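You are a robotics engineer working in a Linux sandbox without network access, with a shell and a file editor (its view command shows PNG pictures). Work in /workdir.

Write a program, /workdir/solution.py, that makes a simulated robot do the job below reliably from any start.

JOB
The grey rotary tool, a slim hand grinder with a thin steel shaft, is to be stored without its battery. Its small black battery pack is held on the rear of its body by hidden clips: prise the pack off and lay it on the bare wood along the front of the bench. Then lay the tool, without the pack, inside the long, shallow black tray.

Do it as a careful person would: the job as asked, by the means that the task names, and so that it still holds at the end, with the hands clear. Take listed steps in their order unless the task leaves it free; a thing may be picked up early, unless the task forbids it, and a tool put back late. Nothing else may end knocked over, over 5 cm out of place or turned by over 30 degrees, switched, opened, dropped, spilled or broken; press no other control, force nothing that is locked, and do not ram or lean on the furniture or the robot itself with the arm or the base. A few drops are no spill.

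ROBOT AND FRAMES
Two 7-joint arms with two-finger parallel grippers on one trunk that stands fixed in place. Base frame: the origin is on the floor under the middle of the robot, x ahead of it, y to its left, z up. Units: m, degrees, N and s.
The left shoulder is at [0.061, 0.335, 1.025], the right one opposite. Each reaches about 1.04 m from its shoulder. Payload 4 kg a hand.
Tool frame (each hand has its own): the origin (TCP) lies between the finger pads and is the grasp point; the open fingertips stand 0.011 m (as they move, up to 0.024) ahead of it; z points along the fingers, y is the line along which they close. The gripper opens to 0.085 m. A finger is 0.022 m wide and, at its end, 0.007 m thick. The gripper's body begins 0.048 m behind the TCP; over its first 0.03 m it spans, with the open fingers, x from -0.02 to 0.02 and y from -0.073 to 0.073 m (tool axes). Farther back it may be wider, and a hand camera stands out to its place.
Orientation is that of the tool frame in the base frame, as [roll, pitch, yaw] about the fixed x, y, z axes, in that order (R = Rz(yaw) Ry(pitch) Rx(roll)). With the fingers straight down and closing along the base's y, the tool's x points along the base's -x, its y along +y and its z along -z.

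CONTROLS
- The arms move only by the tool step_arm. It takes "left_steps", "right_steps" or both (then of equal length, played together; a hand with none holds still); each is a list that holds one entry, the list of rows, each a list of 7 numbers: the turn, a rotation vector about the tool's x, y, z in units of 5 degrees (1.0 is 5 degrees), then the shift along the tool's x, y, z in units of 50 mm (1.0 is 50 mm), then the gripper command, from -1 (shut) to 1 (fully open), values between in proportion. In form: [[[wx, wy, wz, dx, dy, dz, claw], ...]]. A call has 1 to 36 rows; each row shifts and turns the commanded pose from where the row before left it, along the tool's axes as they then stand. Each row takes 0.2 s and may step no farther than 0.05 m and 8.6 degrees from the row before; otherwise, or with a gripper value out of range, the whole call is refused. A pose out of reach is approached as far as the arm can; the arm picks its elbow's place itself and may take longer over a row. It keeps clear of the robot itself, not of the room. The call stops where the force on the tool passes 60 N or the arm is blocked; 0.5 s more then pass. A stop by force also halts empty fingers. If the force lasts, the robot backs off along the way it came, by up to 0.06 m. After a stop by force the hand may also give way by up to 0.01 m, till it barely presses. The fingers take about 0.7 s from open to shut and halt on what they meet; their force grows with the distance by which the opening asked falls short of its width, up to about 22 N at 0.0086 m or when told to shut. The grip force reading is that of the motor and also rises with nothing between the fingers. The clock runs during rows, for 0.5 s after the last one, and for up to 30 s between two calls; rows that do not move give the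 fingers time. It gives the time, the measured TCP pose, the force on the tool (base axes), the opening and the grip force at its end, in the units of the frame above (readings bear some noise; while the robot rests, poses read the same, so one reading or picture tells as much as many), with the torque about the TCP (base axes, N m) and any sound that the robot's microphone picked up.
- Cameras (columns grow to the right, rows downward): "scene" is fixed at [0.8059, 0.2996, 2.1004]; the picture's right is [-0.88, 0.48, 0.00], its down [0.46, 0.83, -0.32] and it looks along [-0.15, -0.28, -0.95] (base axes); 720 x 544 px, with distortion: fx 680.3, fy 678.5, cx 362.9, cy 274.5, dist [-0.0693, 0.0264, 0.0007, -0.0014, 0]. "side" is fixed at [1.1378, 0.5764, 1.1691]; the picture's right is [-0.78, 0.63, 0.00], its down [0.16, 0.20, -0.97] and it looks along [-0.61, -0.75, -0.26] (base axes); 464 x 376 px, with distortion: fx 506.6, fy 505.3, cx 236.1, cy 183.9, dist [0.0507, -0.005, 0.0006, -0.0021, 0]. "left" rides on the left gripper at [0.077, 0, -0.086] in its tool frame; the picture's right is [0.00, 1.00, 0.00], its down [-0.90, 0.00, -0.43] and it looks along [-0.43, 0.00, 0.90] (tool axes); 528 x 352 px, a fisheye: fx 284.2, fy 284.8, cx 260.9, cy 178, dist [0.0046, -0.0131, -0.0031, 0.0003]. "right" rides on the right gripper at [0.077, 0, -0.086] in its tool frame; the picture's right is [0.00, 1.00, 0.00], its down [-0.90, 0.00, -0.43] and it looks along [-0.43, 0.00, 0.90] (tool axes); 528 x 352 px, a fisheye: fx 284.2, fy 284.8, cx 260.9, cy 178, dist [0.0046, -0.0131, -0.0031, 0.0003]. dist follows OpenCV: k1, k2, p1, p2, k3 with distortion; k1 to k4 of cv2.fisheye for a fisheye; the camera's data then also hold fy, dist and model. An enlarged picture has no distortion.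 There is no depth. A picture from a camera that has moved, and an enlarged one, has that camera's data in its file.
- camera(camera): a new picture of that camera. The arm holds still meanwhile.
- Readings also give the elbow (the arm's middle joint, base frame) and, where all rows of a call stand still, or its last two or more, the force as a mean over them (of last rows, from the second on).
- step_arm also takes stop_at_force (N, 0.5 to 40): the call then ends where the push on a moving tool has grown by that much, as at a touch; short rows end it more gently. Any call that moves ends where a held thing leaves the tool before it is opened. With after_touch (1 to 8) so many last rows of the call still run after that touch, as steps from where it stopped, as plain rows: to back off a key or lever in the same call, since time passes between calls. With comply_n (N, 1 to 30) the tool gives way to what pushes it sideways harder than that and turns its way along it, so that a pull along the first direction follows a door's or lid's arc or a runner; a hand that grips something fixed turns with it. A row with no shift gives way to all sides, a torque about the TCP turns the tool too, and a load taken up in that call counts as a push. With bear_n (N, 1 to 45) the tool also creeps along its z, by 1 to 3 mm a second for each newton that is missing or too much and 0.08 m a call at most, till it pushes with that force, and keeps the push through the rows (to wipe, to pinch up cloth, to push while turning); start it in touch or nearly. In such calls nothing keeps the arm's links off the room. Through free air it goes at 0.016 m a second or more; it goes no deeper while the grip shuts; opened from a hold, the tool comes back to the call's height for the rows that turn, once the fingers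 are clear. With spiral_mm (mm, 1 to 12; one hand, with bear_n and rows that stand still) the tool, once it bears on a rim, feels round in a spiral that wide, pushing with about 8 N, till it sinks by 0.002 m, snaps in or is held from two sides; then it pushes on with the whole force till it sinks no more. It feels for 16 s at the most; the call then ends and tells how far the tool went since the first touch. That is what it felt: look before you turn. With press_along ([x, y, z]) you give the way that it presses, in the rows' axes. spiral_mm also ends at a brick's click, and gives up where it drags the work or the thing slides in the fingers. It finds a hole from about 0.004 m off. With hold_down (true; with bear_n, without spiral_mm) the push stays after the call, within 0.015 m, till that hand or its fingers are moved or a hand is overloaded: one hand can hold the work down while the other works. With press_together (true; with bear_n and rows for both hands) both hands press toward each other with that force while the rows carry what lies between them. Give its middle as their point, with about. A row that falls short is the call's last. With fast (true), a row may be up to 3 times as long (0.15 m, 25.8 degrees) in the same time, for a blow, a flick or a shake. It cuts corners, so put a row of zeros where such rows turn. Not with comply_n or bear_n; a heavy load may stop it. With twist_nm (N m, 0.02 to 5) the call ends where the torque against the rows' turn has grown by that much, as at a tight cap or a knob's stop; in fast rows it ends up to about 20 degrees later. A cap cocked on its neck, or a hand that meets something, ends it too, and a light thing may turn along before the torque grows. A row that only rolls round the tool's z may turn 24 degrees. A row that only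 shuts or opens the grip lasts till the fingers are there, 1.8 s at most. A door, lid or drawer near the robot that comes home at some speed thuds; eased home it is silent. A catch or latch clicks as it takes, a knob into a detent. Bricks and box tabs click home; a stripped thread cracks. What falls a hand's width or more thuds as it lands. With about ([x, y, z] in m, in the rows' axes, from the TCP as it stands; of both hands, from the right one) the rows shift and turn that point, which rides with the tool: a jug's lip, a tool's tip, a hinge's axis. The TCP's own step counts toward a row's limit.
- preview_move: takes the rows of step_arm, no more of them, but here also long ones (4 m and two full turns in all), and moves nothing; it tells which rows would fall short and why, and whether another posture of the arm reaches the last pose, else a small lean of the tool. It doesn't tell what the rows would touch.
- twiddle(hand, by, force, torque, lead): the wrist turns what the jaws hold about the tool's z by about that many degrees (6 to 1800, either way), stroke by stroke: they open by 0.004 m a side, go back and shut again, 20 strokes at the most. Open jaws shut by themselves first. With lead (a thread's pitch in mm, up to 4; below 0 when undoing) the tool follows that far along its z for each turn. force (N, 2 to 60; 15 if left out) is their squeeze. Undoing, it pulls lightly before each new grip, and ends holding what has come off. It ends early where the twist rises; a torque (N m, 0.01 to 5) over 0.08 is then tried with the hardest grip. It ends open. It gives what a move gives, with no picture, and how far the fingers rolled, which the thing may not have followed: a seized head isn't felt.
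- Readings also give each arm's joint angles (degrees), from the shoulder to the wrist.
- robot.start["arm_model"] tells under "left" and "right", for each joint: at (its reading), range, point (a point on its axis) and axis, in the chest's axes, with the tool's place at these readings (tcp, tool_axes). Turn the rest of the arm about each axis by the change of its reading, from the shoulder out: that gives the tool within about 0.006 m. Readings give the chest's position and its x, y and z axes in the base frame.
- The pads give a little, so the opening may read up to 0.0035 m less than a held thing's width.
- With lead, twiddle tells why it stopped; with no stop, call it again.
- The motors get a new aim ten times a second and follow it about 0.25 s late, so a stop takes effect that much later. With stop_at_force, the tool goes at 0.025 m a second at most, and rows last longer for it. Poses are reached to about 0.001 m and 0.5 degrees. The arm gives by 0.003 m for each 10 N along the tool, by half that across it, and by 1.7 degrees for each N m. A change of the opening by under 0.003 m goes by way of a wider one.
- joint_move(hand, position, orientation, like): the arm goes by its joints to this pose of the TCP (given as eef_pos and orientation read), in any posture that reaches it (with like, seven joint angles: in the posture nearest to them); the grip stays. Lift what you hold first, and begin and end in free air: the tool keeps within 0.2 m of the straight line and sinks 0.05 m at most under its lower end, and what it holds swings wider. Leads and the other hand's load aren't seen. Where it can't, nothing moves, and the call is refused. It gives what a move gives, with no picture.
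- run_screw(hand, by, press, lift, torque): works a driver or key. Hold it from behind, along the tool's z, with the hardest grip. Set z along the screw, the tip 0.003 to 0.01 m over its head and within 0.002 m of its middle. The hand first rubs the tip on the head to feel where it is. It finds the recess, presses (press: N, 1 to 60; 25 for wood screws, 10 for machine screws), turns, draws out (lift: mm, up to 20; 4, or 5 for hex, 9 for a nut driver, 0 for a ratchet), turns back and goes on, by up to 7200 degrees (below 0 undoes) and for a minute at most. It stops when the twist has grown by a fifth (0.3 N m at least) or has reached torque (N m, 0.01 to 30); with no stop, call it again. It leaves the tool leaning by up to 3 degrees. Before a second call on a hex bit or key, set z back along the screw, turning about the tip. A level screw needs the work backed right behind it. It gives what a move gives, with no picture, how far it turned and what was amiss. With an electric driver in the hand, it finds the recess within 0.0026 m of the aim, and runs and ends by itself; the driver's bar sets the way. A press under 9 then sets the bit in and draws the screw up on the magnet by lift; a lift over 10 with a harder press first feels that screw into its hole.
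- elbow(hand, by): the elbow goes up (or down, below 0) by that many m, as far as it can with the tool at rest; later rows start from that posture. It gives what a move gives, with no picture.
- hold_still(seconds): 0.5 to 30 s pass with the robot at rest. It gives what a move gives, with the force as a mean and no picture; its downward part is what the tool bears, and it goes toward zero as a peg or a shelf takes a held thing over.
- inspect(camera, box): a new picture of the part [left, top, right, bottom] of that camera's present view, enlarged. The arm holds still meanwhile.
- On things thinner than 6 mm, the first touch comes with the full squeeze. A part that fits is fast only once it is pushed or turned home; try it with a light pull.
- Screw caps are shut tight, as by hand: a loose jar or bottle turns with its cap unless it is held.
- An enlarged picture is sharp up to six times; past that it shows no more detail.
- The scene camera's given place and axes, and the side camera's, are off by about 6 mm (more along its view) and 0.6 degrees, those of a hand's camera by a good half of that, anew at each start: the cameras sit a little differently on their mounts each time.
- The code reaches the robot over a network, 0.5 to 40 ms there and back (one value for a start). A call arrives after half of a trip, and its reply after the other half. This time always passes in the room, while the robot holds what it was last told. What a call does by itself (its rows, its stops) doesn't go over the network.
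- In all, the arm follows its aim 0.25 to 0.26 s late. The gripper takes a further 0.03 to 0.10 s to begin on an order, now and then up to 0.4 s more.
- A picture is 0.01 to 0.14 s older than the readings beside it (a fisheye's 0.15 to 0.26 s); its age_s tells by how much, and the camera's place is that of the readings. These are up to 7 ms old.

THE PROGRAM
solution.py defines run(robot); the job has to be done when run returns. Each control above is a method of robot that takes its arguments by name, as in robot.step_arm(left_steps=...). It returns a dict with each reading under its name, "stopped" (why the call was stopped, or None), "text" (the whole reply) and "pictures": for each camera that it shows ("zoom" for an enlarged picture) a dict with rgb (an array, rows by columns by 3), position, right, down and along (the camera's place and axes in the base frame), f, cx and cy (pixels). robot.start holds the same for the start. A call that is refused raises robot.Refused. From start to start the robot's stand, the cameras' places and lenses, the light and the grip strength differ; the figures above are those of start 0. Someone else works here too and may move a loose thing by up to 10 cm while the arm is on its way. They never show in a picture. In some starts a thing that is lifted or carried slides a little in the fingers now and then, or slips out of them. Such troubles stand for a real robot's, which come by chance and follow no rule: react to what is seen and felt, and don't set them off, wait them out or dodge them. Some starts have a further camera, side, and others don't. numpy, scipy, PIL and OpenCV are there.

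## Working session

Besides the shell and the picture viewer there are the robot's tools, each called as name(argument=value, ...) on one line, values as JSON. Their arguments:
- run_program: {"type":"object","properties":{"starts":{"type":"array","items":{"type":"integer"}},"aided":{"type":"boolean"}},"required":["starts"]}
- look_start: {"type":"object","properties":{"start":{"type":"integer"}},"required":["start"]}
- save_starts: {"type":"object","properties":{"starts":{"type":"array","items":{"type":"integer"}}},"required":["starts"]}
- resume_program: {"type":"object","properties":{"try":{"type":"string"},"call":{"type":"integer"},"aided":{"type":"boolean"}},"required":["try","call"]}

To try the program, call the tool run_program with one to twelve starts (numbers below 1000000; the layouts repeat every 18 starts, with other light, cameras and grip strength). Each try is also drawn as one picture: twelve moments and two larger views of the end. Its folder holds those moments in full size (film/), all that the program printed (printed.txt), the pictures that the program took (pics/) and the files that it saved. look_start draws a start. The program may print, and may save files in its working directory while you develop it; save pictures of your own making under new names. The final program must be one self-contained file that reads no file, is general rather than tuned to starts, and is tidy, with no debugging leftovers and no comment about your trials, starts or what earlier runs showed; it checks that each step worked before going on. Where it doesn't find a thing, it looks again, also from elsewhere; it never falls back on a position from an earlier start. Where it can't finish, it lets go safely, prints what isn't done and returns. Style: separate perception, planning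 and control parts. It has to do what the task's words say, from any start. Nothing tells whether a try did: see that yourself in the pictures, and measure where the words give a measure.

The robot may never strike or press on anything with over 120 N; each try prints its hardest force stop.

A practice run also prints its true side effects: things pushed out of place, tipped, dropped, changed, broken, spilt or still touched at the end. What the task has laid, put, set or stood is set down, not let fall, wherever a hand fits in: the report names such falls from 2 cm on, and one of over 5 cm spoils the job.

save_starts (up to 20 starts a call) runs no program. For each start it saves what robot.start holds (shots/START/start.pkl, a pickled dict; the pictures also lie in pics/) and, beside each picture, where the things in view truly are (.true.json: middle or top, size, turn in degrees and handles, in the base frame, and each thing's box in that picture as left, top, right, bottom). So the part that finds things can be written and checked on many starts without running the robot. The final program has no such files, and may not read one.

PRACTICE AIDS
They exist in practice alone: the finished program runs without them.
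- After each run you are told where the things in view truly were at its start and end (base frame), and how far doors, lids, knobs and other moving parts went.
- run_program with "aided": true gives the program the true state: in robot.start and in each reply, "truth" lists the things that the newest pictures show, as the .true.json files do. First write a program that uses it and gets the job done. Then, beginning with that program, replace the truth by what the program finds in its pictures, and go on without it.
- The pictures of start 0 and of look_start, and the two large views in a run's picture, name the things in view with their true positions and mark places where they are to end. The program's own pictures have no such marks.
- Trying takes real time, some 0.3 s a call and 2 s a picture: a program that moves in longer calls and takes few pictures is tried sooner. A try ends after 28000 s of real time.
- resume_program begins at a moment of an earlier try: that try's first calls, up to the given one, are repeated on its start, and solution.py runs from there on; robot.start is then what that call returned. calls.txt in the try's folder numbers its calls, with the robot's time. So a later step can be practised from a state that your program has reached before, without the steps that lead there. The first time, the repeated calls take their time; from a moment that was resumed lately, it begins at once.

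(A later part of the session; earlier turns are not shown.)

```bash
            hand.camera_offset = np.zeros(3)
        self.bring(hand, pose)

    def places_to_search(self, find, last):
        """Where the thing was last, then where the overhead camera shows it, then all along the bench."""
        if last is not None:
            yield last
        for hand in self.hands:
            self.park(hand)
        thing = find(self.overhead(), self.scene)
        if thing:
            yield thing.middle
        bench = self.scene.bench
        for along in sorted(np.arange(-0.5, 0.51, 0.25), key=lambda y: 0 if last is None else abs(y - bench.along(last))):
            yield bench.frame.apply((bench.depth / 2, along, 0))

    def seek(self, hand, find, last, name, heading=None):
        """The thing as a hand's camera shows it from right above, and that view."""
        for place in self.places_to_search(find, last):
            for _ in range(3):
                view = self.look_at(hand, place, self.scene.bench.frame.heading if heading is None else heading)
                thing = view and find(view, self.scene)
                if not thing:
                    break
                centred = np.linalg.norm((thing.middle - place)[:2]) < 0.04
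                if centred and (heading is None or abs(wrap(thing.pose.heading - heading)) < 15):
                    return thing, view
                place, heading = thing.middle, None if heading is None else thing.pose.heading
        raise Setback(f'the {name} is nowhere to be seen')

    def seek_tool(self, hand, find=find_tool):
        last = self.scene.tool
        self.scene.tool, view = self.seek(hand, find, last and last.middle, 'tool', last.pose.heading if last else 0.0)
        return view

    def seek_tray(self, hand):
        self.scene.tray, view = self.seek(hand, find_tray, self.scene.tray.middle, 'tray')
        return view

    def seek_pack(self, hand):
        self.scene.pack, view = self.seek(hand, find_loose_pack, self.pack_last_at, 'pack')
        self.pack_last_at = self.scene.pack.middle
        return view

    def track_tool(self, hand, distance, degrees):
        """Look at the tool once more from where the hand is; it must still be where it was thought to be."""
        view, expected = hand.view(), self.scene.tool.pose
        self.scene.tool = required(find_tool(view, self.scene), 'the tool is no longer in view')
        if not self.scene.tool.pose.near(Pose.lying(expected.place, expected.heading, self.scene.tool.pose.rise), distance, degrees):
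            raise Setback('the tool has moved')
        return view

    def first_views(self):
        yield self.overhead()
        for hand in self.hands:
            self.park(hand)
        yield self.overhead()
        for hand, inward in product(self.hands, (0.25, 0.0)):
            hand.travel(Pose(hand.arm.shoulder + (0.45, -inward * hand.arm.side, 0.18), leaning(45)), FULL_OPENING, None)
            yield hand.view()
            self.park(hand)

    # The steps

    def survey(self):
        """Find the tray, the bench and the tool from afar, then measure the bench from close by."""
        self.scene = None
        for view in self.first_views():
            tray = find_tray_at_any_height(view)
            bench = tray and find_bench(view, tray.pose.place[2] - TRAY.size[2] / 2)
            if bench:
                break
        scene = self.scene = Scene(required(bench, 'the bench with the tray is nowhere to be seen'), tray)
        scene.tool = find_tool(view, scene)
        side = np.sign(scene.tool.pose.place[1] - tray.pose.place[1] if scene.tool else -tray.pose.place[1])
        view = self.seek_tool(max(self.hands, key=lambda hand: side * hand.arm.side), find_tool_at_any_height)
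        scene.bench = refine_bench(view, bench, scene.tool.pose.place[2] - TOOL_RADIUS)
        scene.tray = Thing(TRAY, tray.pose.moved((scene.bench.top - bench.top) * UP))
        side = np.sign(scene.tool.pose.place[1] - tray.pose.place[1])
        self.holder, self.worker = sorted(self.hands, key=lambda hand: side * hand.arm.side)

    def deal_with_pack(self):
        """Get the pack onto the bare wood, from the tool or from wherever it has fallen."""
        scene = self.scene
        view = self.seek_tool(self.worker)
        scene.seated = find_seated_pack(view, scene) is not None
        if scene.seated:
            self.prise_pack()
        else:
            self.pick_up_pack()

    def hold_tool(self):
        """Take the tool by its rear and slide it to where both hands can work. Returns a view of it there."""
        scene, holder = self.scene, self.holder
        ends = work_poses(holder.arm, self.worker.arm, scene)
        if not ends:
            raise Setback('there is no room on the bench to work on the tool')
        if not can_hold(holder.arm, scene.tool.pose, scene):
            self.transfer_tool(*plan_transfer(self.arms, scene, list(enumerate(ends[:12:3]))))
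            self.seek_tool(self.worker)
            if not can_hold(holder.arm, scene.tool.pose, scene):
                raise Setback("the tool's rear is out of reach")
        holder.travel(hold_poses(scene.tool.pose)[0], HOLD_OPENING, scene)
        self.track_tool(self.worker, 0.006, 4)
        if holder.feel_toward(hold_poses(scene.tool.pose)[1], 6) > 0.006:
            raise Setback('the holding hand met something')
        self.track_tool(self.worker, 0.008, 6)
        holder.shut_on(TOOL_WIDTH)
        grip = scene.tool.pose.inverse() @ holder.pose
        holder.move(ends[0] @ Pose((grip.place[0], 0, grip.place[2]), HOLD.axes), step=0.012, degrees=3)
        scene.tool = Thing(TOOL, ends[0])
        return self.seek_tool(self.worker)

    def prise_pack(self):
        scene, worker = self.scene, self.worker
        view = self.hold_tool()
        seat = scene.tool.pose @ SEAT
        grasp = required(plan_prising(worker.arm, seat), 'the pack is out of reach')
        spot = required(plan_pack_spot(grasp, Thing(SEATED_PACK, seat), scene, view), 'there is no free wood for the pack')
        worker.travel((seat @ grasp.grip).moved(0.04 * UP), grasp.opening, scene)
        seen = find_seated_pack(worker.view(), scene)
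        pack = Thing(SEATED_PACK, Pose(seen.pose.place, seat.axes) if seen else seat)
        self.take(worker, pack, grasp)
        self.pack_last_at = pack.middle
        grip = pack.pose.inverse() @ worker.pose
        worker.prise()
        scene.seated, scene.pack = False, pack
        self.lay_pack(worker, grip, spot)
        self.holder.release()

    def pick_up_pack(self):
        scene = self.scene
        view = self.seek_pack(self.worker)
        grasp = plan_pack_grasp(self.arms, scene)
        if grasp is None:
            self.seek_tool(self.worker)
            self.hold_tool()
            raise Setback('the pack lay too close to the tool to be picked up')
        hand, expected = self.body.hands[grasp.arm.name], scene.pack
        if hand.camera_offset is None:
            self.look_at(hand, expected.middle, scene.bench.frame.heading)
        spot = required(plan_pack_spot(grasp, expected, scene, view), 'there is no free wood for the pack')
        self.bring(hand, (expected.pose @ grasp.grip).moved(HOVER * UP), grasp.opening)
        seen = required(find_loose_pack(hand.view(), scene), 'the pack is no longer in view')
        self.pack_last_at = seen.middle
        if np.linalg.norm((seen.middle - expected.middle)[:2]) > 0.008:
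            raise Setback('the pack has moved')
        if seen.shape is expected.shape:
            scene.pack = Thing(seen.shape, Pose(seen.pose.place, expected.pose.axes))
        self.take(hand, scene.pack, grasp)
        self.lay_pack(hand, scene.pack.pose.inverse() @ hand.pose, spot)

    def take(self, hand, thing, grasp):
        """From above the thing, come down round it and shut the fingers."""
        pose = thing.pose @ grasp.grip
        hand.move(pose.moved((hand.pose.place[2] - pose.place[2]) * UP))
        short = hand.feel_toward(pose, 5)
        if short > 0.007:
            raise Setback('the fingers met something on the way down')
        if short > 0.002:
            hand.move(hand.pose.moved(0.0015 * UP))
        hand.shut_on(grasp.width)

    def lay_pack(self, hand, grip, spot):
        scene = self.scene
        try:
            hand.move(*[pose @ grip for pose in carry_path(scene, scene.pack, spot, 0.007)], step=0.025)
            hand.set_down(spot @ grip, 3)
        finally:
            self.pack_last_at, scene.pack = (hand.pose @ grip.inverse()).place, None
        hand.release()
        scene.pack = find_loose_pack(hand.view(), scene)
        if scene.pack is None:
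            self.seek_pack(hand)
        if not pack_on_wood(scene):
            raise Setback('the pack does not lie on the bare wood')

    def transfer_tool(self, grasp, end, into_tray=False):
        """Pick the tool up and set it down at the end pose; in the tray, that pose goes with the tray."""
        scene = self.scene
        hand = self.body.hands[required(grasp, 'neither hand can carry the tool there').arm.name]
        if hand.camera_offset is None:
            self.look_at(hand, scene.tool.middle, scene.tool.pose.heading)
        self.bring(hand, (scene.tool.pose @ grasp.grip).moved(HOVER * UP), grasp.opening)
        self.track_tool(hand, 0.008, 4)
        self.take(hand, scene.tool, grasp)
        self.track_tool(hand, 0.014, 10)
        grip = in_fingers(hand.pose, scene.tool.pose)
        try:
            for _ in range(4):
                carried = Thing(TOOL, hand.pose @ grip.inverse())
                scene.tool = carried
                hand.move(*[pose @ grip for pose in carry_path(scene, carried, end, 0.014)], step=0.025)
                grip, moved_end = self.check_over_target(hand, grip, end, into_tray)
                settled, end = moved_end.near(end, 0.008, 3), moved_end
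                if settled:
                    break
            hand.move((end @ grip).moved(((hand.pose @ grip.inverse()).place[2] - end.place[2]) * UP))
            hand.set_down(end @ grip, 4)
        finally:
            scene.tool = Thing(TOOL, resting(hand.pose @ grip.inverse(), scene))
        hand.release()
        return hand

    def check_over_target(self, hand, grip, end, into_tray):
        """The grip and the end pose, corrected if the tool has slid in the fingers or the tray has moved."""
        scene, view = self.scene, hand.view()
        expected = hand.pose @ grip.inverse()
        held = find_held_tool(view, expected)
        if held and not held.pose.near(expected, 0.0025, 2):
            grip = in_fingers(hand.pose, held.pose)
        if into_tray:
            tray = find_tray(view, scene) or required(find_tray(self.overhead(), scene), 'the tray is no longer in view')
            known = scene.tray.pose
            pose = Pose.lying(tray.pose.place, known.heading + wrap(tray.pose.heading - known.heading, 180))
            if not pose.near(known, 0.008, 2.5):
                scene.tray, end = Thing(TRAY, pose), pose @ known.inverse() @ end
        return grip, end

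    def store_tool(self):
        scene = self.scene
        self.seek_tool(self.holder)
        self.seek_tray(self.holder)
        ends = [(cost, scene.tray.pose @ pose) for cost, pose in tray_poses(scene)]
        grasp, end = plan_transfer(self.arms, scene, ends)
        if grasp is None and tool_margin(scene) > 0:
            return
        if grasp is None:
            self.seek_tool(self.worker)
            self.hold_tool()
            raise Setback('the tool had to be moved before it could be carried to the tray')
        hand = self.transfer_tool(grasp, end, into_tray=True)
        view = self.seek_tray(hand)
        scene.tool = required(find_tool(view, scene), 'the tool does not show in the tray')
        if tool_margin(scene) < 0.004:
            raise Setback('the tool does not lie well inside the tray')

    def check_from_afar(self):
        """Whether the overhead camera shows the pack on the wood, and the tool in the tray."""
        view, seen = self.overhead(), Scene(self.scene.bench, self.scene.tray, self.scene.tool, seated=False)
        seen.tray = find_tray(view, seen)
        if seen.tray is None:
            return False, False
        seen.tool = find_tool(view, seen)
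        seen.pack = find_loose_pack(view, seen)
        return seen.pack is not None and pack_on_wood(seen), seen.tool is not None and tool_margin(seen) > 0

    def check_pack(self):
        self.seek_pack(self.worker)
        if not pack_on_wood(self.scene):
            raise Setback('the pack no longer lies on the bare wood')

    def check_tool(self):
        self.scene.tool = find_tool(self.seek_tray(self.holder), self.scene) or self.scene.tool
        self.seek_tool(self.holder)
        if tool_margin(self.scene) < 0:
            raise Setback('the tool no longer lies in the tray')

    # Carrying on after setbacks

    def let_go(self):
        """Set down whatever is held and back both hands away from the bench."""
        for hand in sorted(self.hands, key=lambda hand: hand is self.holder):
            try:
                if hand.held_width:
                    hand.feel_toward(hand.pose.moved(-0.06 * UP), 3)
            except Setback as setback:
                print(f'While letting go: {setback}.')
            if hand.held_width or (self.scene and hand.pose.place[2] < self.scene.bench.top + 0.085):
                hand.release()

    def park_hands(self):
        for hand in self.hands:
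            self.park(hand)

    def attempt(self, step, tries):
        for _ in range(tries):
            try:
                step()
                return True
            except Setback as setback:
                print(f'Setback: {setback}.')
            try:
                self.let_go()
            except Setback as setback:
                print(f'While letting go: {setback}.')
        return False

    def do(self):
        """Do the job. Returns what is left undone."""
        pack_laid = tool_laid = False
        if self.attempt(self.survey, 3):
            for _ in range(3):
                pack_laid = pack_laid or self.attempt(self.deal_with_pack, 7)
                if self.scene.seated:
                    break
                tool_laid = tool_laid or self.attempt(self.store_tool, 7)
                if not (pack_laid and tool_laid):
                    break
                self.attempt(self.park_hands, 2)
                pack_seen, tool_seen = self.check_from_afar()
                pack_laid = pack_seen or self.attempt(self.check_pack, 1)
                tool_laid = tool_seen or self.attempt(self.check_tool, 1)
                if pack_laid and tool_laid:
                    break
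        self.attempt(self.park_hands, 2)
        return [name for name, done in (('laying the pack on the bare wood', pack_laid),
                                        ('laying the tool in the tray', tool_laid)) if not done]


def run(robot):
    undone = Job(robot).do()
    print(f'Not done: {"; ".join(undone)}.' if undone else 'Done: the pack lies on the wood and the tool in the tray.')
E
python - <<'E'
s=open('/workdir/src/c_planning.py').read()
s=s.replace('''def plan_transfer(''','''def in_fingers(hand, tool):
    """The hand's pose in the frame of the tool that it holds: the pads centre the tool and square it up."""
    seen = hand.inverse() @ tool
    forward = unit(seen.axes[:, 0] * (1, 0, 1))
    sideways = np.array([0, np.sign(seen.axes[1, 1]), 0])
    return Pose(seen.place * (1, 0, 1), np.column_stack([forward, sideways, np.cross(forward, sideways)])).inverse()


def plan_transfer(''')
open('/workdir/src/c_planning.py','w').write(s)
E
cat > dev/shim.py <<'E'


# ---- development shim: records calls and pictures, prints estimates beside the truth
import pickle as _pk, sys as _sys, time as _time, traceback as _tb
_run = run
class _Spy:
    def __init__(s, robot):
        s.r = robot; s.start = robot.start; s.Refused = robot.Refused; s.log = []; s.last = robot.start; s.truth = {}; s.note(robot.start)
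    def note(s, x):
        for t in x.get('truth') or []:
            if 'centre' in t and t['name'] in ('rotary tool', 'black tool tray', 'rotary tool battery pack'): s.truth[t['name'][-4:]] = t
    def __getattr__(s, name):
        def call(**k):
            who = [f.name for f in _tb.extract_stack()[:-1] if f.name not in ('ask', 'act', 'follow', 'go_through', 'picture', 'attempt', 'do', 'run', 'w')][-3:]
            x = getattr(s.r, name)(**k); s.note(x)
            if name == 'camera':
                s.log.append(dict(tag='/'.join(who), cam=k['camera'], pic=x['pictures'][k['camera']], truth=x.get('truth'), read={a: b for a, b in s.last.items() if a not in ('pictures', 'truth', 'text')}))
                print('  pic', len(s.log) - 1, k['camera'], '/'.join(who), {n: (t['centre'], t['yaw'], t['tilt']) for n, t in s.truth.items()}, file=_LOG)
            elif name == 'preview_move':
                if 'short' in x['text']: print('  preview', x['text'][:170], file=_LOG)
            else:
                s.last = x; h = k.get('hand') or ('left' if 'left_steps' in k else 'right')
                ex = [l for l in x['text'].split('\n') if not l.startswith(('time', 'left_', 'right_', 'chest', 'left joints', 'right joints'))]
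                print('%6.1f' % x['time'], '/'.join(who), h[0], x[h + '_eef_pos'], 'F', x.get(h + '_mean force', x[h + '_wrist_force']), 'w', x[h + '_grip_width'], 'j', [round(a) for a in x[h + '_joint angles']], ex or '', file=_LOG)
            return x
        return call
def _wrap(name, key):
    f = globals()[name]
    def w(view, *a):
        t0 = _time.process_time(); r = f(view, *a); txt = 'None'
        if r is not None:
            txt = '%s h %.1f rise %.1f rate %.2f' % (np.round(r.pose.place, 4), r.pose.heading, r.pose.rise, edge_rating(view, r.shape, r.pose, 0.001 if key != 'tray' else 0.002)(r.pose))
            t = _SPY.truth.get(key)
            if t:
                c = r.pose.apply((0.004, 0, 0)) if key == 'tool' else r.pose.place
                txt += ' ERR %s %.1f' % (np.round((c - t['centre']) * 1000, 1), wrap(r.pose.heading - t['yaw'], 90 if key == 'pack' else 180))
            if key == 'pack': txt += ' size %s' % (r.shape.size * 1000).round()
        print('    ', name, txt, '%.1fs' % (_time.process_time() - t0), file=_LOG)
        return r
    globals()[name] = w
    return w
def run(robot):
    global _LOG, _SPY
    _LOG = open('log.txt', 'w', buffering=1); _SPY = _Spy(robot)
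    for n in ('find_tool', 'find_tool_at_any_height', 'find_held_tool'): _wrap(n, 'tool')
    for n in ('find_tray', 'find_tray_at_any_height'): _wrap(n, 'tray')
    for n in ('find_seated_pack', 'find_loose_pack'): _wrap(n, 'pack')
    Job.seek_tool.__defaults__ = (find_tool,)
    for n in ('camera_offset', 'refine_bench', 'find_bench', 'tool_margin', 'plan_transfer', 'plan_pack_grasp'):
        def mk(f, n):
            def w(*a):
                t0 = _time.process_time(); r = f(*a); q = r
                if isinstance(r, Bench): q = (r.frame.place.round(4), round(r.frame.heading, 1), round(r.depth, 3))
                if n == 'plan_transfer' and r[0]: q = (r[0].arm.name, r[0].opening, r[0].grip.place.round(4), r[0].grip.axes[:, 2].round(2), r[1].place.round(3), r[1].axes[:, 2].round(2), round(r[1].heading))
                if n == 'plan_pack_grasp' and r: q = (r.arm.name, r.opening, r.grip.place.round(4), r.grip.axes[:, 2].round(2))
                print('    ', n, q, '%.1fs' % (_time.process_time() - t0), file=_LOG); return r
            return w
        globals()[n] = mk(globals()[n], n)
    class Tee:
        def __init__(s, o): s.o = o
        def write(s, t): s.o.write(t); _LOG.write(t)
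        def flush(s): s.o.flush()
    _sys.stdout = Tee(_sys.stdout)
    try:
        _run(_SPY)
    finally:
        _pk.dump(_SPY.log, open('log.pkl', 'wb')); print('time', _SPY.last['time']); _sys.stdout = _sys.stdout.o
E
cat > build.sh <<'E'
#!/bin/bash
cd /workdir
cat src/a_base.py src/b_perception.py src/c_planning.py src/d_control.py src/e_job.py > src/p2.py
cp src/p2.py solution.py
[ "$1" = dev ] && cat dev/shim.py >> solution.py
python -m py_compile solution.py && wc -l solution.py
E
chmod +x build.sh; ./build.sh dev
cat > dev/t9.py <<'E'
from data import *
import p2 as M, time
np.set_printoptions(precision=3,suppress=True)
s=pickle.load(open('/workdir/shots/0/start.pkl','rb'))
L,R=M.Arm('left',s),M.Arm('right',s); print(L.shoulder,L.length,L.wrist,L.roll_sign,R.roll_sign)
for tx,ty in ((0.736,-0.2),(0.736,-0.15),(0.686,-0.15)):
    sc=M.Scene(M.Bench(M.Pose((tx-0.056,0,0.86)),0.25),M.Thing(M.TRAY,M.Pose.lying((tx+0.064,ty+0.3,0.869),90)),M.Thing(M.TOOL,M.Pose.lying((tx-0.004,ty,0.877),0)))
    t=time.time(); W=M.work_poses(L,R,sc); print('work',len(W),W[0].place,'hold',M.can_hold(L,sc.tool.pose,sc),M.can_hold(L,W[0],sc),M.plan_prising(R,W[0]@M.SEAT).grip.axes[:,2],time.time()-t)
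    print('view',M.viewpoint(R,sc.tool.middle,0).place,M.viewpoint(L,sc.tray.middle,0).axes[:,2])
    sc.tool=M.Thing(M.TOOL,W[0]); sc.seated=False
    print('view',M.viewpoint(R,sc.tool.middle,-25).axes[:,2],M.viewpoint(L,sc.tool.middle,-25).axes[:,2])
    t=time.time(); g,e=M.plan_transfer([L,R],sc,[(c,sc.tray.pose@p) for c,p in M.tray_poses(sc)]); print(g.arm.name,g.opening,g.grip.place,g.grip.axes[:,2],e.place,e.heading,e.axes[:,2],time.time()-t)
    print([ (p.place.round(3).tolist()) for p in M.carry_path(sc,sc.tool,e,0.014)][::5])
E
cd dev && python t9.py
```

```text
1457 solution.py
[0.061 0.335 1.025] 0.7351598335367191 [ 0.    0.   -0.31] 1.0 -1.0
work 23 [ 0.772 -0.216  0.877] hold True False [ 0.105  0.    -0.995] 0.04272770881652832
view [ 0.749 -0.2    1.026] [ 0.431  0.    -0.903]
view [ 0.39  -0.182 -0.903] [ 0.646 -0.301 -0.701]
left 0.066 [-0.006  0.     0.015] [ 0.707  0.    -0.707] [0.8   0.149 0.881] -90.00000000000001 [-0.139  0.     0.99 ] 0.057738542556762695
[[0.772, -0.216, 0.91], [0.779, -0.12, 0.91], [0.787, -0.024, 0.91], [0.794, 0.072, 0.91]]
work 28 [ 0.772 -0.216  0.877] hold True False [ 0.105  0.    -0.995] 0.03940558433532715
view [ 0.749 -0.15   1.026] [ 0.431  0.    -0.903]
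view [ 0.39  -0.182 -0.903] [ 0.646 -0.301 -0.701]
left 0.066 [-0.006  0.     0.015] [ 0.707  0.    -0.707] [0.8   0.199 0.881] -90.00000000000001 [-0.139  0.     0.99 ] 0.051926374435424805
[[0.772, -0.216, 0.91], [0.779, -0.117, 0.91], [0.785, -0.018, 0.91], [0.792, 0.081, 0.91], [0.799, 0.179, 0.908]]
work 31 [ 0.722 -0.206  0.877] hold True False [ 0.052  0.    -0.999] 0.04126167297363281
view [ 0.699 -0.15   1.026] [ 0.431  0.    -0.903]
view [ 0.39  -0.182 -0.903] [ 0.526 -0.245 -0.814]
left 0.066 [-0.006  0.     0.015] [ 0.707  0.    -0.707] [0.75  0.199 0.88 ] -90.00000000000001 [0. 0. 1.] 0.048670053482055664
[[0.722, -0.206, 0.909], [0.729, -0.109, 0.909], [0.735, -0.013, 0.909], [0.742, 0.083, 0.909], [0.749, 0.18, 0.908]]
```

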